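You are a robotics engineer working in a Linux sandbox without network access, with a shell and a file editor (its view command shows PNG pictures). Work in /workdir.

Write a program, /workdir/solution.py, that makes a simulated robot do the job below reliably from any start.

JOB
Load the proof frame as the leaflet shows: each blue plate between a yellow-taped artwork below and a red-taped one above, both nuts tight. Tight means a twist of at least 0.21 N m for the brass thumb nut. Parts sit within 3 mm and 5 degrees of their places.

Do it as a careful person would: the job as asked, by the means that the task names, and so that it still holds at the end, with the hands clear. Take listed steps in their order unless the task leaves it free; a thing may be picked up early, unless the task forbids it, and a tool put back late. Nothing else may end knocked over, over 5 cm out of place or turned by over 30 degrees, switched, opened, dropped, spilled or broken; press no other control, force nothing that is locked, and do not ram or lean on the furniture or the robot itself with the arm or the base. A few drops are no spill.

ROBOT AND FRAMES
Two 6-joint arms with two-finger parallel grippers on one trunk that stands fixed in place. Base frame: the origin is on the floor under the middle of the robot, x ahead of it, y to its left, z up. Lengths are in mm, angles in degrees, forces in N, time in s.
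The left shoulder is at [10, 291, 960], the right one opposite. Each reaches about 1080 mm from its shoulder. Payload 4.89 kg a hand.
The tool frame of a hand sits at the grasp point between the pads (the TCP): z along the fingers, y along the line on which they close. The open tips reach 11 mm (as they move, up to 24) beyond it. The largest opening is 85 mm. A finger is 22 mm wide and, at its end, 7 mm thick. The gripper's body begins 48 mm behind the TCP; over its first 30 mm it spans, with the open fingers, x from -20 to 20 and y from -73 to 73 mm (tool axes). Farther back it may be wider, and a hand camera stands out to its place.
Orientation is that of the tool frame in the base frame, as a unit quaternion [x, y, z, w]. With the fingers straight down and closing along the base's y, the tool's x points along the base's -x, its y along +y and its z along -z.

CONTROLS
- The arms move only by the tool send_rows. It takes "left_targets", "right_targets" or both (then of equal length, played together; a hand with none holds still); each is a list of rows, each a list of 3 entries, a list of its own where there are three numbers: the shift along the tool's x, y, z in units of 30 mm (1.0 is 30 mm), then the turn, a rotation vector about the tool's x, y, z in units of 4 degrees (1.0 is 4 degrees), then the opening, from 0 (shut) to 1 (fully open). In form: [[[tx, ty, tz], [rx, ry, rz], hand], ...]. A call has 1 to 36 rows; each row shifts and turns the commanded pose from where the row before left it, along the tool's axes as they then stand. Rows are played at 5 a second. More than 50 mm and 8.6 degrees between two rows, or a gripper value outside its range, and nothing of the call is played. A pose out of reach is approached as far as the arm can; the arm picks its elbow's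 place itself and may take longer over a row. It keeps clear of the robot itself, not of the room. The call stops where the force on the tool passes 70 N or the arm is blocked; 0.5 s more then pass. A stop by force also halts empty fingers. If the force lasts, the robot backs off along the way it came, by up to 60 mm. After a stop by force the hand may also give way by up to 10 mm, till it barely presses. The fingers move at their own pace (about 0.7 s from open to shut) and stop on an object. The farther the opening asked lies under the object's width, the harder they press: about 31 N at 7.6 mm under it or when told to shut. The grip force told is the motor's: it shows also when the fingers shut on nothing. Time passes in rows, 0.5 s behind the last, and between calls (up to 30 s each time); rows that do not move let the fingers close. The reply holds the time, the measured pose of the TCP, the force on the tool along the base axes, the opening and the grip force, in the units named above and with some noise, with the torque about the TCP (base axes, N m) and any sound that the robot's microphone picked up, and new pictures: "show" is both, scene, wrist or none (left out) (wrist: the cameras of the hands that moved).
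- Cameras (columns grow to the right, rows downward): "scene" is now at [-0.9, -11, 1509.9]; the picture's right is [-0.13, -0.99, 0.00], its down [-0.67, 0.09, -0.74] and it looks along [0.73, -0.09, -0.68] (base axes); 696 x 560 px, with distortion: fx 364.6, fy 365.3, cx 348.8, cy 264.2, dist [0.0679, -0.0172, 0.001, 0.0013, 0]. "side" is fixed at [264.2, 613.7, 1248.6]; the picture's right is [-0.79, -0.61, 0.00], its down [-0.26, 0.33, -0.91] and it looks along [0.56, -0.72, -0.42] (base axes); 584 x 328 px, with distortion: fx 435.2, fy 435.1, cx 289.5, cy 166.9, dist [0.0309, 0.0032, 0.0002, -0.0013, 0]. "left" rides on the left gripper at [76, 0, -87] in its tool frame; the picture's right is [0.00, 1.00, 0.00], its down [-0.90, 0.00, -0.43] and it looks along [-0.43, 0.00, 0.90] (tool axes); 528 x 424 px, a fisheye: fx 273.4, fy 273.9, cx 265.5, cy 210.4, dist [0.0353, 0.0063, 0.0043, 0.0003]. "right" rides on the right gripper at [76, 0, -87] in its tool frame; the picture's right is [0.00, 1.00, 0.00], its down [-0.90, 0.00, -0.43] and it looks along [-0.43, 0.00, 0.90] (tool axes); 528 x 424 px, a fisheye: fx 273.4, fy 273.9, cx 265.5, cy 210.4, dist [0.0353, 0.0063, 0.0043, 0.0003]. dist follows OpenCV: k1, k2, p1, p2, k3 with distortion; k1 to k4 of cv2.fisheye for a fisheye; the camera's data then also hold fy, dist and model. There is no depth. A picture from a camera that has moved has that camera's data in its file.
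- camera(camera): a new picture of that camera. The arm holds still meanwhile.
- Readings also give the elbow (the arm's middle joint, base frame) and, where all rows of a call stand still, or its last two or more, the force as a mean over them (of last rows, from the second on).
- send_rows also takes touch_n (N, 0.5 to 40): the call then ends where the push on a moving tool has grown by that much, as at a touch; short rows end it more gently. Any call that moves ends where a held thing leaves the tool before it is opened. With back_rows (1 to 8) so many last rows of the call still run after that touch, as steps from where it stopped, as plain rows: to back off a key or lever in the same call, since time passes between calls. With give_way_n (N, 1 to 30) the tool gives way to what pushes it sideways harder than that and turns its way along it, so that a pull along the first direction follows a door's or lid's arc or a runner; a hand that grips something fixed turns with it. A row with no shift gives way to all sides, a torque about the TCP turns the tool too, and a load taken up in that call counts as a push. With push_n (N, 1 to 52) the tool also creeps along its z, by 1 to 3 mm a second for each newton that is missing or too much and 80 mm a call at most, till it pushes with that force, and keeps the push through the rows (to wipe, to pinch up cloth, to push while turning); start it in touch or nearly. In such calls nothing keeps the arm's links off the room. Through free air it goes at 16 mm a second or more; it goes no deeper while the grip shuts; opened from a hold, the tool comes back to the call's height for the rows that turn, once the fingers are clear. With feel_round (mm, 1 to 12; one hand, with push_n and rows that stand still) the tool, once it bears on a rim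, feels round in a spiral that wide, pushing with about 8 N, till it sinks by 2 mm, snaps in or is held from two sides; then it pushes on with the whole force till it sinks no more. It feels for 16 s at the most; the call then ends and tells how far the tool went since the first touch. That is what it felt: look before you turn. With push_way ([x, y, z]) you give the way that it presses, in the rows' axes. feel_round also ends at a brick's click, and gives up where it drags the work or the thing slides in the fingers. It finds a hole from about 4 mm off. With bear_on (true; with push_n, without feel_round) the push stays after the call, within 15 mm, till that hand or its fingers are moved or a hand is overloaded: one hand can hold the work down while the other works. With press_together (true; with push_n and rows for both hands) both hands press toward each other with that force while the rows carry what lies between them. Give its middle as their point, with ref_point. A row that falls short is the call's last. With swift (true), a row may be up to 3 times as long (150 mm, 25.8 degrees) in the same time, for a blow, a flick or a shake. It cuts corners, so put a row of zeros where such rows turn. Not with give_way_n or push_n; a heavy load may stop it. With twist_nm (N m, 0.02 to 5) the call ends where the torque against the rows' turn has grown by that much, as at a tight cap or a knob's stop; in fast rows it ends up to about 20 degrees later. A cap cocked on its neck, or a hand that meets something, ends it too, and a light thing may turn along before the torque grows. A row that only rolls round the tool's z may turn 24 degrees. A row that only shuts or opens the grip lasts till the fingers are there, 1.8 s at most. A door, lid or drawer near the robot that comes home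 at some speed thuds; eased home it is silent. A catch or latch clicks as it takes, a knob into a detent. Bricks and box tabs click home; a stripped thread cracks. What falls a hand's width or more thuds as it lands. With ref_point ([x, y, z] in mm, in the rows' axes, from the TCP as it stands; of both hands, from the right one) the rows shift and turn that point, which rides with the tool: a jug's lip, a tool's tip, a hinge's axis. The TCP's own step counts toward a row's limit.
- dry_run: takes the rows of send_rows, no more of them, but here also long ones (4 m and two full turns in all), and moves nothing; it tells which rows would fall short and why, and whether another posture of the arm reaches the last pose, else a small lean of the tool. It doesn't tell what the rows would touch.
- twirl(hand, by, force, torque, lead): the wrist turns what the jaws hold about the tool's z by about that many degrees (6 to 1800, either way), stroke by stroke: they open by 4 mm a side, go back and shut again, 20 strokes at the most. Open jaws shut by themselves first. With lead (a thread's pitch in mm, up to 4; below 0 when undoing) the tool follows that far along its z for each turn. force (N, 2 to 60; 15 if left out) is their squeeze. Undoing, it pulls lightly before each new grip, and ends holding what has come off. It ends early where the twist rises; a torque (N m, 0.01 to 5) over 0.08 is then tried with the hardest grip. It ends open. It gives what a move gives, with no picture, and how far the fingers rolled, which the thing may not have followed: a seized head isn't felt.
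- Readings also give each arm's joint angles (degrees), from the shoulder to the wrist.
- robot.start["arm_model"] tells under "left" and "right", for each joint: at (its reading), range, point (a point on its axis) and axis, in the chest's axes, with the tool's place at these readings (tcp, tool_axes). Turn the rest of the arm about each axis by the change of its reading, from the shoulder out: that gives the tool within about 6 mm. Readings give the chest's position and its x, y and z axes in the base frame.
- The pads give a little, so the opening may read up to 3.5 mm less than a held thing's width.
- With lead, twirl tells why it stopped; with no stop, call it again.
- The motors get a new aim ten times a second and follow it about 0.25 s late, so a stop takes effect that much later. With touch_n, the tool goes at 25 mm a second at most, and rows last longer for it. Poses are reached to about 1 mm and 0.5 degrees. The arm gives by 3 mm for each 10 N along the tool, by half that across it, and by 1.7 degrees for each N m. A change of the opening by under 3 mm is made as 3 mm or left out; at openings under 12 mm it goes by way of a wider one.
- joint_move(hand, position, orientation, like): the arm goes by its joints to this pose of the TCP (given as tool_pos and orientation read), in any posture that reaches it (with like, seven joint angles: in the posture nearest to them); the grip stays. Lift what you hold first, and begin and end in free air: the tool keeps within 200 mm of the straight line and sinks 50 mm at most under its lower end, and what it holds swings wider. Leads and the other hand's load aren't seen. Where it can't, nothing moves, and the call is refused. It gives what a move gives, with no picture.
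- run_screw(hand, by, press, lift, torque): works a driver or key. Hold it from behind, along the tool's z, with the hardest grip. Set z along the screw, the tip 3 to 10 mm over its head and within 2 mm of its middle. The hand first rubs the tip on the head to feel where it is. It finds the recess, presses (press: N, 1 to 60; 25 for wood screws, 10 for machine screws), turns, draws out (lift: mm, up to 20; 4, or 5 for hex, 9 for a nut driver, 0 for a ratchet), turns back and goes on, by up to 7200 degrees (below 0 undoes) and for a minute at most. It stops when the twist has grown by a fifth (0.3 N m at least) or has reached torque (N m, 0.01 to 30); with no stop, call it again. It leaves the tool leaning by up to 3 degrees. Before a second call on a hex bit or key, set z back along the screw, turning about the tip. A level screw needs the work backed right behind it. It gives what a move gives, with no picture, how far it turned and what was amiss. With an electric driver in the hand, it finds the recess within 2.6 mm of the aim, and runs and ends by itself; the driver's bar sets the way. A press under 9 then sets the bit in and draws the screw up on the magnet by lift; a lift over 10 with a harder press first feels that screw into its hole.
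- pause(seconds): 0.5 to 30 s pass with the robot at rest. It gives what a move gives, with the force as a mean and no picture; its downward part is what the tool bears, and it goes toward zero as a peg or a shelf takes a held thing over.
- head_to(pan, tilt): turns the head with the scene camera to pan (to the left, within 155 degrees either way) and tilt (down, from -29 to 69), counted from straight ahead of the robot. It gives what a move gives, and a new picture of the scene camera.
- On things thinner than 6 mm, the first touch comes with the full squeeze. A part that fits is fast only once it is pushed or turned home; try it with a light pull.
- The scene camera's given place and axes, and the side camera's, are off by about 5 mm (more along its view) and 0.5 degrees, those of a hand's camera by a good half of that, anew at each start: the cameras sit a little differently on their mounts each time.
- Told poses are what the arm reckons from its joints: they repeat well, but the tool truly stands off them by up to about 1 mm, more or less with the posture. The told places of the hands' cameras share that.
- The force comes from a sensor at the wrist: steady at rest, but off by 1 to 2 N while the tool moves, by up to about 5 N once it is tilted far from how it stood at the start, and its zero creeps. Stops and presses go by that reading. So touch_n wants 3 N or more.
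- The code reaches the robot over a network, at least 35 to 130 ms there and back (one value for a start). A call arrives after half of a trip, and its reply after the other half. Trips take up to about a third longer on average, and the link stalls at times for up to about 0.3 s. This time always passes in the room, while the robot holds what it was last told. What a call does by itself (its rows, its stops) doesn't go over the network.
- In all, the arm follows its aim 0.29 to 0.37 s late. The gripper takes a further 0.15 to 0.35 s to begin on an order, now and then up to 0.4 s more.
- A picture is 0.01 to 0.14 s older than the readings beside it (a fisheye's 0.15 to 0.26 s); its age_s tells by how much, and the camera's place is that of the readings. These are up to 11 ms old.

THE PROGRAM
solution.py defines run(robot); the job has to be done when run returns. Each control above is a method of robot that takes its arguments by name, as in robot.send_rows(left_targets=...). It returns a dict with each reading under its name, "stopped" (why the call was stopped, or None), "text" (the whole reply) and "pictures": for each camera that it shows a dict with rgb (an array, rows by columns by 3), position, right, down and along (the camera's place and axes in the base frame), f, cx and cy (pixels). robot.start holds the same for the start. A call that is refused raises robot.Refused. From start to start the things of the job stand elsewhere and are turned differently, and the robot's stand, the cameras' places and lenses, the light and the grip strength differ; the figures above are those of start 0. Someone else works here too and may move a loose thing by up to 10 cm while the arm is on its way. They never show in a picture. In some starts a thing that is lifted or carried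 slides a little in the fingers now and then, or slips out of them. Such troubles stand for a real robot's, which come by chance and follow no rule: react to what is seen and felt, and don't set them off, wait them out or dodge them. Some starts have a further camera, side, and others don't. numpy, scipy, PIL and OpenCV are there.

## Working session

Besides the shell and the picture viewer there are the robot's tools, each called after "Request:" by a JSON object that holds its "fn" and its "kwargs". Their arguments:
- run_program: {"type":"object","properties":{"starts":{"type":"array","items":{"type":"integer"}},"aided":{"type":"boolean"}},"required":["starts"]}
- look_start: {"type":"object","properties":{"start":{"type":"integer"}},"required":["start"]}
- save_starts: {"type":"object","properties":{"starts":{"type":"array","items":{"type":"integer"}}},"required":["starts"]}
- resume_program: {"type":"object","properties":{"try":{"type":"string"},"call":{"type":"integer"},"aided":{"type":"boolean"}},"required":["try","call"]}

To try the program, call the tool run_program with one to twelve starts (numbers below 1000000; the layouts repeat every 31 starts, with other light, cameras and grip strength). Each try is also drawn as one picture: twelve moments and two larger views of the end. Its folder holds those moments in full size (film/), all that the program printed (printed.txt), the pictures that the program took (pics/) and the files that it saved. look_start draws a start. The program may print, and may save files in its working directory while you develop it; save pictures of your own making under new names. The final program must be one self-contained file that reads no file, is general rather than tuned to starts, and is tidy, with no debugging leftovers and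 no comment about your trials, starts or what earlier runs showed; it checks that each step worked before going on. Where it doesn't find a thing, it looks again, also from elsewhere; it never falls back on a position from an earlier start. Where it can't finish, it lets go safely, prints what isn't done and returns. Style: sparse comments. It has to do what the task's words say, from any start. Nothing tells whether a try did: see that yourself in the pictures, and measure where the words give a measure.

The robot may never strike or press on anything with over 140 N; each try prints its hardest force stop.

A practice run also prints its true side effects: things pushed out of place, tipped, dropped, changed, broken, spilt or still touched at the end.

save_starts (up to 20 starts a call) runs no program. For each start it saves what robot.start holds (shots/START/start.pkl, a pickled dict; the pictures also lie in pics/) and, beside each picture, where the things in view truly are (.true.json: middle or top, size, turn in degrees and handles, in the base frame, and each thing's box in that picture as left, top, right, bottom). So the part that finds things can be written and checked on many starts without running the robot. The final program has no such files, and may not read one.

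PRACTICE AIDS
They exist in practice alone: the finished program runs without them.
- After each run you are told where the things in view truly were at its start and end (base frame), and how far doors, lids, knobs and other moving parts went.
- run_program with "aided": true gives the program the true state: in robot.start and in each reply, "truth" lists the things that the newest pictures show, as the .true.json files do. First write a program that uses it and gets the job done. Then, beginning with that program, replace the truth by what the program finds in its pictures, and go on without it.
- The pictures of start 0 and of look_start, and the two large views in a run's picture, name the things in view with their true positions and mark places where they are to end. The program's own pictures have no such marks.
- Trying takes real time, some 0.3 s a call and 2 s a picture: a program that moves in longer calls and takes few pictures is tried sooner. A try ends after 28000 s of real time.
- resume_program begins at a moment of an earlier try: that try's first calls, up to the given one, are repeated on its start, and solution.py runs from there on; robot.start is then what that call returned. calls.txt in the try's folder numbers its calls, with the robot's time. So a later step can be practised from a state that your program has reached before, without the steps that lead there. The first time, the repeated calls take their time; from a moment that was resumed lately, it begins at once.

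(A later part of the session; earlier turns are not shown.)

```bash
cd /workdir; cat src/e_plan.py
```

```text
# ---------------------------------------------------------------- choosing grasps

# For sheets and for the lid: where along their length they may be taken, and the tips' heights above their underside.
PLACES = (-58, -45, -30, -15, -7, 0, 7, 15, 30, 45, 58), (-8, 0, 8)
TIP_HEIGHTS = (-6, -3, -1, .6), (-4, -1, 3.5)
# For round parts: where along their axis they may be pinched, and where on the pads (sideways, and in from the tip).
PINCHES = {'pin': (25, 17, 8), 'meter': (17, 10.5, 6), 'nut': (10, 7.5)}
PAD_SPOTS = [(0, 6), (0, 4), (0, 2.5), (-4, 3.5), (4, 3.5), (-8, 2.7), (8, 2.7), (-9.3, 4), (9.3, 4)]
LEANS = np.unique(np.outer((-1, 1), (0, 2, 4, 6, 9, 12, 16, 20, 25, 30, 35, 40, 45, 50, 55)))
MOST_LEAN = 62.
CLEAR_LIFT = 35.
MARGIN = 2
CAMERA = np.array(list(itertools.product((35, 100), (-22, 22), (-120, -72))), float)
Grasp = collections.namedtuple('Grasp', 'cost hand tool hold opening goal')


def block_points(blocks):
    """Points all over the blocks' faces."""
    points = []
    for corners in blocks:
        cube = corners.reshape(2, 2, 2, 3)
        counts = [int(norm(np.diff(cube, axis=axis)).max() / 8) + 2 for axis in range(3)]
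        grid = np.einsum('ia,jb,kc,abcd->ijkd', *(np.linspace([1, 0], [0, 1], n) for n in counts), cube)
        skin = np.ones(counts, bool)
        skin[1:-1, 1:-1, 1:-1] = False
        points.append(grid[skin])
    return np.vstack(points)


@functools.cache
def gripper_points(opening):
    return block_points(gripper_blocks(opening) + [CAMERA])


@functools.cache
def extremes(opening):
    """The corners of the hand, as homogeneous points."""
    return np.array([(*p, 1) for block in gripper_blocks(opening) + [CAMERA] for p in block])


def top_points(thing):
    """Points on the upper faces of a thing, the highest last."""
    points = []
    for x0, x1, y0, y1, _, z in SOLID[thing.kind]:
        slices = z if tilt_of(thing.T) < 1 else np.arange(0, z + .1, .7) if thing.kind in ROUND else (0, z)
        P = np.stack(np.meshgrid(np.arange(x0, x1 + .1, .7), np.arange(y0, y1 + .1, .7), slices), -1).reshape(-1, 3)
        P = apply(thing.T, P[norm(P[:, :2]) <= x1] if thing.kind in ROUND else P)
        points.append(P[np.argsort(P[:, 2])])
    return points


def underside(thing):
    return thing.blocks()[0][:, 2].min()


def covers(upper, thing):
    """Whether a flat part lies over a thing."""
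    if upper is thing or upper.kind in ROUND:
        return False
    T = face_up(upper.kind, upper.T)
    P = apply(inverse(T), block_points(thing.blocks()))
    gaps = -P[:, 2:] / max(T[2, 2], .1)
    above = np.abs(P + gaps * T[2, :3])[:, :2] < np.divide(SIZE[upper.kind][:2], 2) + 1
    return (above & (gaps > 2)).all(1).any()


def gap_between(thing, other):
    return cdist(*(block_points(t.blocks())[:, :2] for t in (thing, other))).min()


class Relief:
    """The heights of things on a millimetre grid, widened by a tight and by a roomy margin."""

    def __init__(self, things, level, front=0, margin=MARGIN):
        self.level, self.margin = level, margin
        top = np.zeros((1400, 1800), np.float32)
        top[int(max(front, 0)):] = level - 1.6
        for P in itertools.chain(*map(top_points, things)):
            cells = self.cells(P)
            top[cells] = np.maximum(top[cells], P[:, 2])
        self.tight, self.roomy = (cv2.dilate(top, cv2.getStructuringElement(cv2.MORPH_ELLIPSE, (2 * r + 1,) * 2))
                                  for r in (margin, 7))

    @staticmethod
    def cells(P):
        return tuple(np.clip(P[:, :2] + [.5, 1000.5], 0, [1399, 1799]).astype(int).T)

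    def crowding(self, tool, opening, width):
        """The cost of having the hand here, with the jaws anywhere from width to opening."""
        P = apply(tool, np.vstack([gripper_points(round(opening)), gripper_points(round(width))]))
        cells = self.cells(P)
        if (P[:, 2] - self.tight[cells]).min() < self.margin - 1 or apply(tool, CAMERA)[:, 2].min() < self.level + 8:
            return np.inf
        return 15. * ((P[:, 2] - self.roomy[cells]).min() < 1)

    def guesses(self, kind, centre, extent, step=2.):
        """Middles and axes of a round part for all the ways in which it might rest around centre."""
        _, width, height = SIZE[kind]
        ranges = (np.arange(c - e, c + e + .1, step) for c, e in zip(centre, np.broadcast_to(extent, 2)))
        places = np.stack(np.meshgrid(*ranges, 0), -1).reshape(-1, 3)

        def floor(offset):
            return np.maximum(self.tight[self.cells(places + offset)], self.level)

        def guess(z, axis):
            return np.stack([np.c_[places[:, :2], z], np.broadcast_to(axis, places.shape)], 1)

        guesses = [guess(floor(0) + height / 2, axis) for axis in [UP] + [-UP] * (kind != 'pin')]
        for yaw in range(0, 180, 10):
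            axis = turn([0, 0, yaw])[0]
            low, high = (floor(s * height * axis) for s in (-.45, .45))
            pitch = np.arcsin(np.clip((high - low) / height, -1, 1))
            leaning = np.outer(np.cos(pitch), axis) + np.outer(np.sin(pitch), UP)
            guesses += [guess(floor(0) + width / 2, axis), guess((low + high + width) / 2, leaning)[np.abs(pitch) > .1]]
        return np.vstack(guesses)

    def lift_to_clear(self, P):
        return (np.maximum(self.roomy[self.cells(P)], self.level + RAIL_TOP) - P[:, 2]).max()

    def bears(self, thing):
        """Whether the thing's place is free."""
        return all(self.roomy[self.cells(P)].max() < underside(thing) + 2 for P in top_points(thing))

    def leaves_free(self, thing):
        return self.tight[self.cells(block_points(thing.blocks()))].max() < self.level


def strain(hand, tools, wall, margin=3):
    """The cost of these tool poses for the arm, infinite where it can't take them."""
    spare = np.minimum(spare_reach(hand, tools), spare_reach(hand, tools, CLEAR_LIFT))
    roll = np.abs(np.degrees(np.arctan2(-tools[..., 1, 0], -tools[..., 0, 0])))
    lean = np.degrees(np.arccos(np.clip(-tools[..., 2, 2], -1, 1)))
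    possible = ((spare > margin) & (wrist_of(tools)[..., 1] > wall) & (roll < 135)
                & (lean < MOST_LEAN) & (tools[..., 0, 2] > -.62))
    return np.where(possible, .04 * roll + .15 * np.maximum(20 - spare, 0) + 1.5 * np.maximum(lean - 50, 0), np.inf)


def combinations(*ranges):
    return (a.ravel().astype(float) for a in np.meshgrid(*ranges))


def poses(positions, rotations):
    T = np.tile(np.eye(4), (len(positions), 1, 1))
    T[:, :3, :3], T[:, :3, 3] = rotations, positions
    return T


def euler(axes, *angles):
    return Rotation.from_euler(axes, np.stack(angles, -1), degrees=True).as_matrix()


def lean_cost(lean, R):
    """Leaning costs more with the camera on the low side."""
    return np.abs(lean) * np.where(R[:, 2, 0] < -.01, 1.3, 1)


def grasps(thing, level, front, margin=MARGIN):
    """Ways to take a thing: tool poses, the same in the thing's frame once gripped, openings and costs."""
    if thing.kind in ROUND:
        return round_grasps(thing, level)
    return [np.concatenate(parts) for parts in zip(edge_grasps(thing, level, front, margin), face_grasps(thing))]


def round_grasps(thing, level):
    kind, T = thing.kind, thing.T
    _, width, height = SIZE[kind]
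    axis = T[:3, 2]
    heading = np.degrees(np.arctan2(axis[1], axis[0])) * (tilt_of(T) > 1)
    yaw, lean, spot, pinch, play = combinations(range(0, 360, 15), LEANS, range(len(PAD_SPOTS)), PINCHES[kind], (17, 9))
    x, depth = np.array(PAD_SPOTS)[spot.astype(int)].T
    R = euler('ZY', heading + yaw, lean) @ DOWN
    closing = R[:, :, 1]
    by_ends = (np.abs(closing @ axis) > .99) & (pinch == height / 2) & (abs(axis[2]) < .1)
    span = np.where(by_ends, height, width)
    middle = T[:3, 3] + np.outer(pinch, axis)
    tools = poses(middle - R[:, :, 0] * x[:, None] - R[:, :, 2] * (tip_length(span) - depth)[:, None], R)

    # Closing jaws square the part up.
    z = np.where(by_ends[:, None], axis, axis - closing * (closing @ axis)[:, None]) + 1e-9 * UP
    z /= norm(z)[:, None]
    y = np.where(by_ends[:, None], T[:3, 1], closing)
    gripped = poses(middle - z * pinch[:, None], np.stack([np.cross(y, z), y, z], 2))

    corner = middle[:, 2] + depth * R[:, 2, 2] - 11 * np.abs(R[:, 2, 0]) - x * R[:, 2, 0]
    keep = (by_ends | (np.abs(closing @ axis) < .2) & (np.abs(x) < 9)) & (corner > level - .5)
    cost = (lean_cost(lean, R) + 2 * (6 - depth) + 1.8 * np.abs(x) + 6 * (play < 10) + 30 * by_ends
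            + 2 * (pinch != PINCHES[kind][0]))
    return tools[keep], np.linalg.inv(gripped[keep]) @ tools[keep], (span + play)[keep], cost[keep]


def edge_grasps(thing, level, front, margin):
    kind, T = thing.kind, face_up(thing.kind, thing.T)
    _, width, height = SIZE[kind]
    roll = np.degrees(np.arctan2(T[2, 1], T[2, 2]))
    skews, places, plays = (-25, -12, 0, 12, 25), PLACES[kind == 'lid'], (14, 7)
    if kind == 'lid':
        skews, leans, askew, plays = (0,), np.arange(-33, 34, 3), 25, (14, 7, 4)
    elif T[2, 3] < level + 2:
        skews, leans, askew = (0,), np.zeros(1), 10
    else:
        leans, askew = np.arange(-32, 33, 4), 10 if T[2, 3] - abs(T[2, 1]) * width / 2 < level + 3 else 20
    leans = leans[(np.abs(leans - roll) < askew) & (np.abs(leans - roll / 2) < abs(roll) / 2 + 10)]
    flip, skew, lean, along, side, depth, play = combinations((0, 180), skews, leans, places, LEANS[2:-2],
                                                              TIP_HEIGHTS[kind == 'lid'], plays)
    sense, mismatch = np.cos(np.radians(flip)), roll - lean
    R = euler('ZXY', yaw_of(T) + flip + skew, lean * sense, side) @ DOWN

    span = width * np.cos(np.radians(mismatch)) + height * np.abs(np.sin(np.radians(mismatch)))
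    tip = tip_length(span)
    fingers = np.outer(span, (-.5, .5))
    corners = R[:, 2, 1:2] * fingers + (R[:, 2, 2] * tip - 11 * np.abs(R[:, 2, 0]))[:, None]
    middle = apply(T, np.stack([along, 0 * along, 0 * along + height / 2], 1))
    edges = middle[:, 2:] - T[2, 2] * height / 2 + T[2, 1] * np.outer(sense, (-.5, .5)) * width
    overhangs = middle[:, 0] + 40 * np.abs(R[:, 0, 1]) + 15 < front
    lowest = np.where(overhangs, 0, level) - corners.min(1) + 7 * np.abs(R[:, 2, 1])
    z = np.maximum((edges + depth[:, None] - corners).min(1), lowest)
    overlap = (edges + T[2, 2] * height - corners - z[:, None]).min(1)

    # The strip of the pads that meets the thing is centred on its middle.
    across = np.linspace(-11, 11, 23)
    deep = ((middle[:, 2] - z)[:, None] - R[:, 2, :1] * across) / R[:, 2, 2:]
    meets = deep <= np.maximum(tip, deep.min(1))[:, None]
    x, d = ((meets * a).sum(1) / meets.sum(1) for a in (across, deep))
    tools = poses(middle - R[:, :, 0] * x[:, None] - R[:, :, 2] * d[:, None], R)
    tools[:, 2, 3] = z

    # Closing jaws square up a skewed sheet, and roll the thick lid parallel to themselves if it nearly is.
    yields = (kind == 'lid') * (np.abs(mismatch) < 10) * mismatch
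    settle = turn(np.outer(yields, T[:3, 0]) - np.outer(skew, UP))
    settled = poses(middle, settle) @ poses(tools[:, :3, 3] - middle, R)

    slant = np.radians(np.abs(skew))
    openings = span / np.cos(slant) + np.where(np.abs(side) < 15, 22, 9) * np.tan(slant) + play
    cost = (lean_cost(side, R) + 2 * np.abs(lean) + 2 * np.abs(mismatch) + .4 * np.abs(along) + 1.5 * np.abs(skew)
            + 2 * (depth - depth.min(initial=0)) + 40 * (depth > -2) * (kind != 'lid')
            + 6 * (play < 10) + 20 * (play < 5) + 30 * np.maximum(2.5 - overlap, 0))
    # A skewed sheet must meet the pads' whole width, or it wedges under their tips.
    square = (skew == 0) | (overlap - 22 * np.abs(R[:, 2, 0]) > 1.8)
    # To topple over, a sheet has to hang from its upper end.
    hangs = (thing.T[2, 2] > 0) | (np.abs(side) < 35) | (along * sense * np.sign(side) >= 30)
    keep = (overlap > .8 + margin / 2) & square & hangs & (openings <= 85)
    return tools[keep], inverse(thing.T) @ settled[keep], openings[keep], cost[keep]


def face_grasps(thing):
    """Ways to stand a steeply leaning part up on its low edge and take it by its faces."""
    T, (_, width, height) = thing.T, SIZE[thing.kind]
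    rise = abs(T[2, 1]) * width / 2
    depths = (20, 13, 7) if rise > 16 else ()
    flip, along, side, depth = combinations((0, 180), PLACES[thing.kind == 'lid'], LEANS[np.abs(LEANS) <= 20], depths)
    R = euler('ZY', yaw_of(T) + flip, side) @ DOWN
    opening = np.abs(T[2, 2:0:-1]) @ (width, height) + 9
    tips = middle_of(thing) + np.outer(along, T[:3, 0]) + np.outer(rise - depth, UP)
    tools = poses(tips - R[:, :, 2] * tip_length(opening), R)
    pitch = -np.degrees(np.arcsin(T[2, 0]))
    upright = euler('ZYX', yaw_of(T), pitch, 90 * np.sign(T[2, 1])) if depths else np.eye(3)
    stood = pose(middle_of(thing) + (width / 2 - rise) * UP, upright) @ pose((0, 0, -height / 2))
    return tools, inverse(stood) @ tools, opening + 0 * side, 80 + 2 * np.abs(side) + .4 * np.abs(along) - depth


def tipped(kind, holds, goal):
    """The tool poses, relative to the goal, from which a flat part settles there once it is let go.

    The jaws stay level if they can, with the part resting on a long edge. To turn over, it stands on its end."""
    flip = inverse(goal) @ face_up(kind, goal)
    holds = flip @ holds
    x, y, z = holds[:, :3, 2].T
    roll = np.clip(np.degrees(np.arctan2(y, -z)), -65, 65)
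    angles = np.where(z[:, None] > .3, np.outer(np.sign(x), (0, 80, 0)), np.outer(roll, (-1, 0, 0)))
    pivots = np.cross(np.sign(angles), UP) * SIZE[kind] / 2
    return flip @ poses(pivots, turn(angles)) @ poses(-pivots, np.eye(3)) @ holds


# ---------------------------------------------------------------- sliding sheets over the bench

# Where a sheet may be pushed: poses on its edges, with x pointing inward.
PUSH_POINTS = [flat(x, 28, 0, -90) for x in (-58, -30, 0, 30, 58)] + [flat(70, y, 0, 180) for y in (-18, 0, 18)]
PUSH_POINTS += [flat(0, 0, 0, 180) @ point for point in PUSH_POINTS]
DRAG_SPOTS = list(itertools.product((0, -30, 30, -58, 58), (-16, 16)))
Push = collections.namedtuple('Push', 'hand tools goal lift presses')


def give(T, point, obstacles, step=5., radius=50.):
    """The least motion by which a sheet yields to a step of the finger without entering an obstacle, or None."""
    P = apply(inverse(T), obstacles)[:, :2]
    gaps = np.abs(P) - (70, 28)
    gap = gaps.max(1)
    near = (gap > -3) & (gap < 8)
    normals = np.vstack([(-np.sign(P) * (gaps == gap[:, None]))[near], point[:2, 0]])
    P = np.vstack([P[near], point[:2, 3]])
    arms = (P[:, 0] * normals[:, 1] - P[:, 1] * normals[:, 0]) / radius
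    E = np.vstack([normals.T, arms, np.r_[np.minimum(-gap[near], 0), step] / step])
    rest = E @ nnls(E, np.array([0, 0, 0, 1.]))[0] - (0, 0, 0, 1)
    if rest[3] > -.25:
        return None
    x, y, spin = -rest[:3] / rest[3] * step
    return T @ flat(x, y, 0, np.degrees(spin / radius))


def slides(T, obstacles):
    """The ways in which one push can slide a sheet: the point pushed and the sheet's poses."""
    obstacles = obstacles[norm(obstacles - T[:3, 3]) < 160]
    for point in PUSH_POINTS:
        way = [T]
        while len(way) < 15 and abs(wrap(yaw_of(way[-1]) - yaw_of(T))) < 40:
            way.append(give(way[-1], point, obstacles))
            if way[-1] is None:
                break
            if len(way) % 3 == 0:
                yield point, list(way)


def drags(T, thickness, obstacles):
    """The same for a fingertip that presses on the sheet and draws it toward the robot."""
    def overlap(T):
        return (np.abs(apply(inverse(T), obstacles)[:, :2]) < (71, 29)).all(1).sum()

    for heading in range(100, 261, 20):
        way = (shifted(T, turn([0, 0, heading]) @ (length, 0, 0)) for length in range(0, 121, 5))
        way = list(itertools.takewhile(lambda later: overlap(later) <= overlap(T), way))
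        for count, spot in itertools.product(range(4, len(way) + 1, 3), DRAG_SPOTS):
            yield flat(*spot, thickness, heading - yaw_of(T)), way[:count]


@functools.cache
def pushers(lift):
    """Poses of the shut fingers at a point that they push. On the bench they lean, so that their sharp edge leads."""
    tools = []
    for lean, swing, flip in itertools.product((4, 22) if lift else (22, 30, 38, 48), (0, -20, 20, -40, 40), (0, 180)):
        tool = hand_pose((0, 0, 0), swing + flip, lean * turn([0, 0, swing])[:2, 0])
        edge = apply(tool, (11 * np.sign(-tool[2, 0]), 0, tip_length(0)))
        tools.append(shifted(tool, -edge - (1 + 7 * abs(np.sin(np.radians(swing))), 0, -lift)))
    return np.array(tools)
```

```bash
cd /workdir; sed -n 1,330p src/g_job.py
```

```text
# ---------------------------------------------------------------- the job

# The parts' seats on the base, in the order of the leaflet.
SEATS = {'meter': [flat(0, 0, FLOOR)],
         'pin': [flat(x, HOLE_Y, DECK - 16) for x in PIN_HOLES],
         'yellow': [flat(x, 0, DECK) for x in PEDESTALS],
         'blue': [flat(x, 0, DECK + 3) for x in PEDESTALS],
         'red': [flat(x, 0, DECK + 4) for x in PEDESTALS],
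         'lid': [flat(0, 0, DECK + 7)],
         'nut': [flat(x, 0, STUD_TOP - 8.5) for x in STUDS]}
# How high above its seat a part may be let go, being well into its holes.
ENGAGED = {'meter': 4, 'pin': 8, 'yellow': 9, 'blue': 9, 'red': 8.5, 'lid': 6, 'nut': 4}
NUT_HOME = DECK + 15.5
PROOF_TWIST, LAST_TWIST = .24, .35
PATIENCE = 30


class Job(Bench):

    def failures(self, tools):
        """How often the hand has failed at about these poses."""
        return sum((norm(tools[:, :3, 3] - T[:3, 3]) < 10) & ((tools[:, :3, :3] * T[:3, :3]).sum((1, 2)) > 2.96)
                   for T in self.failed)

    def fail(self, tool, reason):
        self.failed.append(tool)
        raise Trouble(reason)

    def best_grasp(self, thing, goals, exact, hands=HANDS, holding=False):
        """The cheapest way to take a thing and set it down at one of the goals, or None."""
        kind, here = thing.kind, self.relief(thing)
        there = self.relief(thing, *LAYERS) if exact and kind in LAYERS else here
        goals, extra = np.array([T for T, _ in goals]), np.array([cost for _, cost in goals])
        if holding:
            tools, holds, openings, base_costs = [self.arm.T], self.arm.hold[None], [None], np.zeros(1)
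        else:
            tools, holds, openings, base_costs = grasps(thing, self.arm.level, self.front, self.margin)
            base_costs = base_costs + 40 * self.failures(tools)
        if not len(holds):
            return None
        last_holds = holds if exact or kind in ROUND else tipped(kind, holds, goals[0])
        usable = (last_holds[:, :3, 2] @ goals[:, 2, :3].T).min(1) < -np.cos(np.radians(MOST_LEAN))
        if exact and kind not in ROUND:
            usable &= np.abs(holds[:, 2, 1]) < .1
        best = Grasp(np.inf, *[None] * 5)
        for hand in hands:
            costs = np.where(usable, base_costs, np.inf)
            if not holding:
                costs += strain(hand, tools, self.wall) + 6 * (hand != self.arm.hand)
            for i in np.argsort(costs):
                width = grip_width(kind, holds[i])
                if costs[i] + extra.min() >= best.cost:
                    break
                cost = costs[i] + (0 if holding else here.crowding(tools[i], openings[i], width))
                if cost >= best.cost:
                    continue
                ends = goals @ last_holds[i]
                totals = cost + extra + strain(hand, ends, self.wall - 6 * holding, 4 - 4 * holding)
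                if not exact:
                    totals[(ends[:, 2] @ extremes(round(width)).T).min(1) < self.arm.level - .6 - 2 * holding] = np.inf
                for j in np.argsort(totals):
                    if totals[j] >= best.cost:
                        break
                    total = totals[j] + min(there.crowding(raised(ends[j], excess), width + 10, width) + 15 * excess
                                            for excess in {0, 2 * holding})
                    if total < best.cost:
                        best = Grasp(total, hand, tools[i], holds[i], openings[i], goals[j])
        return best if best.hand else None

    def to_seat(self, thing, seat, **options):
        if thing.kind not in LAYERS and tilt_of(thing.T) > 1:
            return None
        yaws = range(0, 360, 15) if thing.kind in ROUND else (0,)
        return self.best_grasp(thing, [(self.base.T @ seat @ flat(0, 0, 0, yaw), 0) for yaw in yaws], True, **options)

    def resting_places(self, thing, tilt):
        """Free poses for a thing with its axis at this tilt: on the bench for round parts, raised for flat ones."""
        kind, level = thing.kind, self.arm.level
        racks = [rack.T for rack in self.fixtures if rack.kind == 'rack']
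        if kind in LAYERS:
            spots = [T @ flat(x, 0, RAIL_TOP, yaw) @ rolled(kind, tilt)
                     for T in racks for x in range(-105, 106, 15) for yaw in (-90, 90)]
        elif kind == 'lid':
            spots = [stand.T @ flat(0, y, RAIL_TOP, yaw) for stand in self.fixtures if stand.kind == 'stand'
                     for y in (0, -14) for yaw in (0, 180)]
            spots += [T @ flat(x, 0, RAIL_TOP, yaw) for T in racks if T[1, 3] > self.base.T[1, 3]
                      for x in (-110, -90, -65) for yaw in (-90, 90)]
            spots += [self.holder.T @ flat(x, 0, RAIL_TOP, yaw) for x in (-55, 0, 55) for yaw in (0, 180)]
        else:
            height = SIZE[kind][1 if tilt == 90 else 2] / 2
            axes = [turn([0, 0, yaw])[:, 0] for yaw in (90, 135, -135, -90)] if tilt == 90 else [UP * (1 - tilt / 90)]
            spots = [round_pose(kind, (self.base.T[0, 3] + x, self.base.T[1, 3] + y, level + height), axis)
                     for x in (-145, -115, -85) for y in range(-180, 241, 30) for axis in axes]
        relief = self.relief(thing)
        return [T for T in spots if relief.bears(Thing(kind, T))
                and (self.wanted in (None, thing) or gap_between(Thing(kind, T), self.wanted) > 30)]

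    def to_rest(self, thing, seat, rising=False, **options):
        """A way to a free spot from which the thing gets on with a fresh grip.

        If it can, a tumbled round part rises by a quarter turn and a sheet on its face turns over."""
        step = 90 if thing.kind in ROUND else 180
        tilt = step * round(tilt_of(thing.T) / step)
        # Which end of a pin is its point shows only once it lies flat.
        sure = thing.kind != 'pin' or abs(tilt_of(thing.T) - tilt) < 1
        for new_tilt in sorted({max(tilt - step * sure, 0), *[tilt] * (not rising)}):
            spots = self.resting_places(thing, new_tilt)
            yaws = (0,) if thing.kind not in ROUND else (0, 180) if new_tilt == 90 else range(0, 360, 45)
            for _ in range(8):
                goals = [(T @ flat(0, 0, 0, yaw), .05 * (apart(T, self.base.T @ seat) + apart(T, thing.T)))
                         for T in spots for yaw in yaws]
                grasp = goals and self.best_grasp(thing, goals, False, **options)
                if not grasp:
                    break
                was, thing.T = thing.T, grasp.goal
                onward = self.to_rest(thing, seat, rising=True) if new_tilt else self.to_seat(thing, seat)
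                thing.T = was
                if onward:
                    return grasp
                axis = 2 if thing.kind in ROUND else 0
                spots = [T for T in spots if apart(T, grasp.goal) > 40 or T[:3, axis] @ grasp.goal[:3, axis] < .9]
        return None

    def cost_to_take(self, thing, relief):
        """What it costs to take a sheet that lies on the bench."""
        tools, _, openings, costs = grasps(thing, self.arm.level, self.front)
        if len(costs) and relief.leaves_free(thing):
            costs = costs + np.minimum(*(strain(hand, tools, self.wall + 4, 6) for hand in HANDS))
            for i in np.argsort(costs)[:np.isfinite(costs).sum()]:
                crowding = relief.crowding(tools[i], openings[i], SIZE[thing.kind][1])
                if np.isfinite(crowding):
                    return costs[i] + 2 * crowding
        return np.inf

    def to_push(self, point, way, relief, height):
        """A push at a point on a sheet, or at one of its edge that is at this height above the bench, or None."""
        presses = point[2, 3] > 0
        points = np.array([way[0] @ point @ pose((0 if presses else -7, 0, 0))] + [T @ point for T in way])
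        lifts = (height - 3, height - .5, 0) if height > 5 and not presses else (0,)
        for lift, hand in itertools.product(lifts, self.hands()):
            options = points @ pushers(lift)[:, None]
            usable = np.isfinite(strain(hand, options, self.wall)).all(1) & (self.failures(options[:, 0]) == 0)
            for tools in options[usable]:
                if all(np.isfinite(relief.crowding(tool, 0, 0)) for tool in tools[::2]):
                    return Push(hand, tools, way[-1], lift, presses)
        return None

    def to_slide(self, thing):
        """The first of the pushes that bring a sheet to where it can be taken, or None.

        The thin plate has to overhang the bench's edge for that."""
        level, relief = self.arm.level, self.relief(thing)
        obstacles = np.vstack([P[::7] for other in self.things() if other is not thing and other.T[2, 3] < level + 3
                               for P in top_points(other)])
        obstacles = np.unique((obstacles[:, :2] / 2).round(), axis=0) * 2
        obstacles = np.c_[obstacles, np.full(len(obstacles), level)]
        low = max(self.front + 22, self.holder.T[0, 3] - 60), self.wall - 150
        high = self.holder.T[0, 3] + 360, self.wall + 690
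        order, visited = itertools.count(), set()
        lying = face_up(thing.kind, thing.T)
        queue = [(0, 0, 0, None, None, [flat(*lying[:2, 3], level, yaw_of(lying))])]
        best, least = None, np.inf
        while queue and queue[0][0] < least and len(visited) < 600:
            _, _, cost, first, point, way = heapq.heappop(queue)
            T = way[-1]
            cell = *(T[:2, 3] // 8), yaw_of(T) % 180 // 8
            if point is not None:
                height = 0 if first else (lying @ point)[2, 3] - level
                push = cell not in visited and self.to_push(point, way, relief, height)
                if not push:
                    continue
                first = first or push
                total = cost + self.cost_to_take(Thing(thing.kind, T), relief)
                if total < least:
                    best, least = first, total
            visited.add(cell)
            moves = list(slides(T, obstacles))
            if not first and tilt_of(lying) < 3:
                moves += drags(T, SIZE[thing.kind][2], obstacles)
            for point, way in moves:
                T, onward = way[-1], cost + 30 + 1.5 * len(way) + 60 * (point[2, 3] > 0)
                if (T[:2, 3] > low).all() and (T[:2, 3] < high).all():
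                    left = 1.5 * (T[0, 3] - low[0]) + 60 * abs(T[1, 0]) if thing.kind == 'blue' else 20
                    heapq.heappush(queue, (onward + left, next(order), onward, first, point, way))
        return best

    def plan(self, thing, seat):
        """A grasp for the thing, a push if it has to be slid first, or None."""
        if any(covers(other, thing) for other in self.loose):
            return None
        slidable = thing.kind in LAYERS and underside(thing) < self.arm.level + 4
        ways = [self.to_seat, self.to_rest] if thing.kind == self.stage else [self.to_rest]
        # A sheet that is pinched off the bench sits too shallow in the jaws to be seated well.
        for way in ways[::-1] if slidable and tilt_of(thing.T) < 3 else ways:
            grasp = way(thing, seat)
            if grasp:
                return grasp
        if slidable and thing.kind == 'blue' and np.isinf(self.front):
            self.find_front()
            return self.plan(thing, seat)
        return self.to_slide(thing) if slidable else None

    def in_the_way(self, thing, seat):
        """The loose part that has to go before the thing can be taken."""
        near = [other for other in self.loose if other is not thing and gap_between(other, thing) < 40]
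        for other in sorted(near, key=lambda other: (not covers(other, thing), gap_between(other, thing))):
            self.loose.remove(other)
            helps = covers(other, thing) or self.plan(thing, seat)
            self.loose.append(other)
            if helps:
                return other
        self.margin = 0
        raise Trouble(f'there is no safe way to take the {NAME[thing.kind]}')

    def inspect(self, thing, plan):
        """Measures a thing from close by, with the hand that is to take it."""
        self.use(plan.hand if plan else self.nearest_hand(thing.T[:3, 3]))
        kind = thing.kind
        if self.in_holder(thing):
            self.check_holder(self.close_view(thing, plan))
            return
        tumbled = kind == 'pin' or kind in ROUND and tilt_of(thing.T) > 1
        if not (not tumbled and self.look_square(thing, plan) or kind in ROUND and self.look_round(thing)):
            self.loose.remove(thing)
            raise Trouble(f'the {NAME[kind]} is not where it was')
        for twin in self.known(kind):
            if twin is not thing and norm(middle_of(twin) - middle_of(thing)) < .4 * SIZE[kind][1]:
                self.loose.remove(twin)

    def close_view(self, thing, plan):
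        if not isinstance(plan, Grasp):
            return self.look_from(thing.T[:3, 3] + (-20, 0, 130), most_lean=30)
        self.travel(raised(plan.tool, 65), plan.opening)
        return self.arm.look()

    def look_square(self, thing, plan):
        """Measures a flat part, or a round one that stands. False if it is not there."""
        kind, level = thing.kind, self.arm.level
        if kind == 'lid':
            views = [self.look_from(apply(thing.T, (x, 0, 0)) + (-25, 0, 115), most_lean=30) for x in (-110, 110)]
            if not self.check_base(views):
                self.find_base()
        else:
            views = [self.close_view(thing, plan)]
        T, share = refit(views, kind, thing.T)
        if max(abs(thing.T[2, 1]), abs(T[2, 1])) > .15 or kind not in ROUND and share < .7:
            length = SIZE[kind][0]
            views += [self.look_from(thing.T[:3, 3] + (0, side * length / 4, 110), -90 * side) for side in (1, -1)]
            T, share = refit(views, kind, thing.T)
        if share < (.8 if kind in ROUND else .7):
            rests = [(thing.T[2, 3] - level, 0)] + fallen(kind)
            starts = [T for view in views[-2:]
                      for T, _ in find(view, kind, level, thing.T[:2, 3], 30, 2, .5, rests=rests)]
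            T, share = max([(T, share)] + [refit(views, kind, T) for T in starts], key=lambda f: f[1])
        if share < (.8 if kind in ROUND else .45 if kind == 'lid' else .6):
            return False
        if kind == 'lid':
            on_rails = tilt_of(T) < 2 and abs(T[2, 3] - level - RAIL_TOP) < 3
            T = facing_its_holes(views, self.on_rails(views, T) if on_rails else T)
        thing.T = T
        return True

    def descend(self, T):
        if self.arm.feel(T, 5, 4):
            self.fail(T, 'something is in the way of the fingers')

    def touch_bench(self, T):
        """Sets the fingertips down on the bench, which they should meet at the tool pose T."""
        self.descend(raised(T, 4))
        if not self.arm.feel(raised(T, -5), 3, 1):
            self.fail(T, 'the bench is not felt where it should be')

    def push(self, thing, push):
        arm = self.use(push.hand)
        self.travel(raised(push.tools[0], CLEAR_LIFT), 0)
        if push.lift:
            self.descend(push.tools[0])
        else:
            self.touch_bench(push.tools[0])
        glide = (arm.T - push.tools[0])[2, 3] - .5
        way = [raised(T, glide) for T in push.tools]
        options = {'push_n': 4, 'push_way': list(-arm.aim[2, :3])} if push.presses else {'touch_n': 12}
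        arm.play(arm.path(way, 7.5, 5.) + way[-1:], **options)
        thing.T = push.goal @ rolled(thing.kind, 180 * (thing.T[2, 2] < 0))
        self.follow(raised(arm.aim, CLEAR_LIFT))

    def pinch_off_bench(self, thing, grasp):
        """Closes the jaws with the lower fingertip gliding on the bench."""
        arm, width = self.arm, grip_width(thing.kind, grasp.hold)

        def at(T, opening):
            opening = max(opening, width)
            T = nudge(T, [0, 0, tip_length(width) - tip_length(opening), 0, 0, 0])
            return raised(T, abs(T[2, 1]) * (opening - width) / 2)

        start = at(grasp.tool, grasp.opening)
        self.touch_bench(start)
        end = shifted(grasp.tool, (arm.aim - start)[:3, 3] + .5 * UP)
        openings = np.repeat(np.arange(grasp.opening, max(width - 7, 0), -3.2), 3)
        arm.play([at(end, opening) for opening in openings], openings)
        if thing.kind in LAYERS and arm.opening < width - 3:
            self.fail(grasp.tool, f'the grip missed the {NAME[thing.kind]}')

    def stand_up(self, thing, grasp):
        """Closes the jaws toward the low edge of a leaning part."""
        foot = thing.T[:3, 1] * (1, 1, 0) * -np.sign(thing.T[2, 1]) * SIZE[thing.kind][1] / 2
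        shares = np.repeat(np.linspace(0, 1, 8), 3)
        self.arm.play([shifted(self.arm.aim, s * foot) for s in shares], grasp.opening + shares * (16 - grasp.opening))

    def approach(self, thing, seat):
        """Looks at a thing, and slides it if need be, till there is a grasp for it. None if there is no way."""
        looked_with = None
        for _ in range(25):
            plan = self.plan(thing, seat)
            if looked_with and not plan:
                break
            if plan and plan.hand == looked_with:
                if isinstance(plan, Grasp):
                    return plan
                self.push(thing, plan)
            self.inspect(thing, plan)
            looked_with = self.arm.hand
        return None

    def take(self, thing, grasp):
        """Grips a thing and lifts it."""
        arm, width = self.use(grasp.hand), grip_width(thing.kind, grasp.hold)
        self.travel(raised(grasp.tool, CLEAR_LIFT), grasp.opening)
```

```bash
cd /workdir; sed -n 331,610p src/g_job.py
```

```text
        self.loose.remove(thing)
        self.margin, unloaded = MARGIN, arm.force
        lowest = apply(grasp.tool, gripper_points(round(width)))[:, 2].min()
        if lowest < arm.level + 1.5 and grasp.tool[0, 3] > self.front:
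            self.pinch_off_bench(thing, grasp)
        else:
            self.descend(grasp.tool)
        if by_faces(thing.kind, grasp.hold):
            self.stand_up(thing, grasp)
        arm.grip(0, 5)
        if not arm.grips(width):
            self.fail(grasp.tool, f'the grip missed the {NAME[thing.kind]}')
        # The jaws centre the thing; along them it stays where it was.
        slip = (inverse(grasp.tool) @ arm.T)[:3, 3] * [1, 0, 1]
        arm.held, arm.hold = thing, grasp.hold @ pose(slip)
        gripped = arm.aim
        lifted = arm.play([raised(gripped, 15)] * 3, touch_n=12)
        if arm.keeps_hold() and not (lifted and (unloaded - arm.force)[2] < (6 if thing.kind == 'lid' else 4)):
            arm.feel(gripped)
            arm.held = None
            self.fail(grasp.tool, f'what the fingers grip is too heavy for a {NAME[thing.kind]}')
        self.follow(raised(arm.aim, 15), rest=2)
        self.check_hold()

    def check_hold(self):
        """Measures how the held thing lies in the fingers. Returns the picture."""
        arm, kind = self.arm, self.arm.held.kind
        if not arm.keeps_hold():
            raise Trouble(f'the {NAME[kind]} slipped out')
        view = arm.look()
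        if kind in LAYERS and arm.holds_flat():
            T, share = max((refit([view], kind, arm.carried(), reaches) for reaches in ((8, 4, 2), (30, 16, 8, 4, 2))),
                           key=lambda f: f[1])
            if share > .55:
                arm.hold = inverse(T) @ arm.T
        return view

    def release(self):
        arm = self.arm
        thing, thing.T = arm.held, arm.carried()
        arm.grip(arm.opening + 10, 5)
        arm.held = None
        self.loose.append(thing)
        self.follow(raised(arm.aim, 65), rest=2)

    def set_aside(self, seat):
        arm = self.arm
        grasp = self.to_rest(arm.held, seat, hands=[arm.hand], holding=True)
        if not grasp:
            raise Trouble(f'there is no room for the {NAME[arm.held.kind]}')
        thing = arm.held
        tool = grasp.goal @ (arm.hold if thing.kind in ROUND else tipped(thing.kind, arm.hold[None], grasp.goal)[0])
        self.travel(raised(tool, CLEAR_LIFT))
        arm.feel(raised(tool, -20 if arm.hold[2, 2] > .3 and thing.kind in LAYERS else -10), 4, 2)
        if by_faces(thing.kind, arm.hold):
            across = (grasp.goal - tool)[:3, 3] @ grasp.goal[:3, 1] * grasp.goal[:3, 1]
            shares = np.repeat(np.linspace(0, 1, 8), 2)
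            arm.play([shifted(arm.aim, s * (across + 12 * UP)) for s in shares], 16 + 60 * shares)
        self.release()
        thing.T = grasp.goal

    def insert(self, seat, grasp):
        """Lowers the held thing into its seat. False if it does not go in."""
        arm, kind = self.arm, self.arm.held.kind
        seat = inverse(self.base.T) @ grasp.goal

        def goal():
            return self.base.T @ seat @ arm.hold

        def height():
            return (arm.T - goal())[2, 3]

        self.travel(raised(goal(), CLEAR_LIFT))
        for spiral in (3.5, 6, 10):
            # The lid hides the base, which was measured just before.
            if not self.check_base([self.check_hold()]) and kind != 'lid':
                self.find_base()
                self.travel(raised(goal(), CLEAR_LIFT))
            if not self.to_seat(arm.held, seat, hands=[arm.hand], holding=True):
                return False
            self.follow(raised(goal(), 29), rest=2)
            arm.feel(raised(goal(), -3), 4.5, 2)
            if height() > (ENGAGED[kind] if kind in LAYERS else 2):
                arm.press(9, feel_round=spiral)
            if height() < ENGAGED[kind] and arm.keeps_hold():
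                return True
            self.follow(raised(arm.aim, CLEAR_LIFT - height()))
            self.follow(raised(goal(), CLEAR_LIFT), rest=2)
        return False

    def shows_seated(self, view, thing, seat):
        """Whether a picture shows a part down in its seat."""
        kind, place = thing.kind, self.base.T @ seat
        if kind == 'pin':
            return is_filled(view, raised(place, 16))
        T, share = fit([view], place, OUTLINE['lid'], (0, 1, 2, 4, 5)) if kind == 'lid' else refit([view], kind, place)
        if share < .5:
            return False
        thing.T, error = T, inverse(place) @ T
        ends = apply(error, [(x * SIZE[kind][0], 0, 0) for x in (-.43, .43)])
        # The lid's dark ends hardly show against the base, but it only comes down with the studs in its holes.
        return norm(error[:2, 3]) < (9 if kind == 'lid' else 2.5) and ends[:, 2].max() < 5.5

    def lies_right(self, thing, seat):
        """Looks at a part that has just been let go, from several sides if need be."""
        p = apply(self.base.T, seat[:3, 3])
        if thing.kind == 'lid':
            views = (self.look_from(p + offset) for offset in ((-50, 0, 155), (-80, 0, 140), (-20, 0, 170)))
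        else:
            views = (self.look_from(p + 105 * UP, yaw, most_lean=30) for yaw in (0, -60, 60))
            views = itertools.chain([self.arm.look()], views)
        return any(self.shows_seated(view, thing, seat) for view in views)

    def open_seats(self, kind):
        filled = [seat for other, seat in self.seated if other == kind]
        return [seat for seat in SEATS[kind] if all(apart(seat, other) > 1 for other in filled)]

    def bring(self, kind):
        """Brings one part to its seat, or a step nearer to it."""
        seats = self.open_seats(kind)
        if len(self.known(kind)) < len(seats):
            self.sweep(kind)
        end = max if self.arm.hand == 'left' else min
        strays = [thing for thing in self.known(kind) if not self.in_holder(thing)]
        thing = end(strays or self.known(kind), key=lambda thing: thing.T[1, 3])
        seat = end(seats, key=lambda seat: (self.base.T @ seat)[1, 3])
        self.wanted, self.last_seen = thing, thing.T[:3, 3]
        for _ in range(3):
            grasp = self.approach(thing, seat)
            if grasp:
                break
            thing = self.in_the_way(thing, seat)
            seat = self.open_seats(thing.kind)[0]
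        else:
            raise Trouble(f'there is no way to get at the {NAME[kind]}')
        self.take(thing, grasp)
        grasp = thing.kind == kind and self.to_seat(thing, seat, hands=[self.arm.hand], holding=True)
        if not grasp:
            self.set_aside(seat)
            return
        if not self.insert(seat, grasp):
            raise Trouble(f'the {NAME[kind]} does not go into its seat')
        self.release()
        if not self.lies_right(thing, seat):
            raise Trouble(f'the {NAME[kind]} is not in its seat')
        self.loose.remove(thing)
        self.seated.append((kind, seat))
        self.failed.clear()

    def recover(self):
        """Frees the hand after a trouble and looks round afresh."""
        arm = self.arm
        if arm.keeps_hold():
            self.set_aside(self.open_seats(arm.held.kind)[0])
        else:
            if arm.held:
                self.last_seen = arm.T[:3, 3]
            arm.held = None
            if arm.asked < arm.opening - 2 or arm.opening < 5:
                arm.grip(arm.opening + 10, 5)
        self.find_base()
        self.scan(self.look_from(np.r_[self.last_seen[:2] + (-40, 0), arm.level + 210], most_lean=10), self.stage)

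    def attempt(self, step, *arguments):
        """Runs a step. After a trouble it puts things in order for the next attempt, and returns False."""
        for action in (functools.partial(step, *arguments), self.recover):
            try:
                action()
                return action != self.recover
            except (Trouble, self.robot.Refused) as trouble:
                print(f'Trying again: {trouble}')
        return False

    def load(self):
        for self.stage in SEATS:
            self.last_seen = self.base.T[:3, 3] - (100, 0, 0)
            patience = len(SEATS[self.stage]) + PATIENCE
            while self.open_seats(self.stage):
                if patience <= 0:
                    raise Trouble(f'a {NAME[self.stage]} would not go into its seat')
                patience -= 1 if self.attempt(self.bring, self.stage) else 2
        for _ in range(PATIENCE // 2):
            for seat in self.slack_nuts()[:1]:
                self.attempt(self.tighten, seat)

    def slack_nuts(self):
        slack = [seat for seat in SEATS['nut'] if all(apart(seat, other) > 1 for other in self.tight)]
        return sorted(slack, key=lambda seat: apart(self.base.T @ seat, self.arm.T))

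    def left_to_do(self):
        parts = [f'{len(self.open_seats(kind))} x {NAME[kind]}' for kind in SEATS if self.open_seats(kind)]
        return parts + [f'tightening {len(self.slack_nuts())} x thumb nut'] * bool(self.slack_nuts())

    def nut_home(self, seat):
        return self.base.T @ flat(*seat[:2, 3], NUT_HOME)

    def over_nut(self, seat):
        """The hand, and its most upright pose, for turning a nut that is home."""
        p = apply(self.nut_home(seat), (0, 0, 4.5 + tip_length(SIZE['nut'][1])))
        for lean in range(12):
            for hand in self.hands():
                back = (SHOULDER[hand] - p)[:2]
                T = nudge(hand_pose(p - 18 * UP, 0, lean * back / norm(back)), [0, 0, -18, 0, 0, 0])
                if spare_reach(hand, T, 20) > 3:
                    return hand, T
        raise Trouble('a stud is out of reach')

    def nut_gap(self, seat):
        """How far a nut is seen to stand above its home."""
        self.travel(raised(self.over_nut(seat)[1], 50), 44)
        view = self.arm.look()
        self.check_base([view])
        T, share = fit([view], raised(self.nut_home(seat), 4), OUTLINE['nut'], (2,))
        if share < .25:
            raise Trouble('a thumb nut is not seen on its stud')
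        return np.clip((T - self.nut_home(seat))[2, 3], 0, 8)

    def tighten(self, seat):
        """Runs a nut down and proves its twist."""
        arm = self.use(self.over_nut(seat)[0])
        gap = self.nut_gap(seat)
        home = self.over_nut(seat)[1]
        self.follow(raised(home, gap + 20), rest=1)
        self.descend(raised(home, gap))
        for _ in range(6):
            arm.command('twirl', hand=arm.hand, by=1080, lead=1.25, torque=.2)
            arm.asked = arm.opening
            T = raised(home, max((arm.T - home)[2, 3], 0))
            if (arm.stopped or (T - home)[2, 3] < 1) and self.wrench(T, PROOF_TWIST):
                self.wrench(T, LAST_TWIST)
                break
        else:
            raise Trouble('a thumb nut does not get tight')
        if self.nut_gap(seat) > 3:
            raise Trouble('a thumb nut has stuck above the lid')
        self.tight.append(seat)

    def wrench(self, T, twist):
        """Turns a nut slowly with the hardest grip. True if it bore the twist."""
        arm = self.arm
        arm.move(nudge(T, [0, 0, 0, 0, 0, -20]), rest=1)
        unloaded = arm.moment
        arm.grip(0, 6)
        if not arm.grips(SIZE['nut'][1]):
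            raise Trouble('a thumb nut is not on its stud')
        twist += np.clip((arm.moment - unloaded) @ T[:3, 2], -.1, .1)
        slipped = arm.play([nudge(arm.aim, [0, 0, 0, 0, 0, 2 * k]) for k in range(1, 36)], twist_nm=float(twist))
        arm.grip(44, 5)
        return not slipped

    def clear(self):
        """Lets go of whatever is held and takes the hands away."""
        arm = self.arm
        with contextlib.suppress(Trouble, self.robot.Refused):
            if arm.held:
                self.set_aside(self.open_seats(arm.held.kind)[0])
        with contextlib.suppress(Trouble, self.robot.Refused):
            if arm.held:
                arm.feel(raised(arm.aim, arm.level - 5 - arm.lowest(arm.aim)))
                self.release()
            self.travel(PARKED[arm.hand], 85)


def run(robot):
    job = Job(robot)
    try:
        job.survey()
        job.load()
    except (Trouble, robot.Refused) as trouble:
        print(f'Stopped: {trouble}')
    job.clear()
    to_do = job.left_to_do()
    print('Not done: ' + ', '.join(to_do) if to_do else 'The frame is loaded and both nuts are tight.')
```

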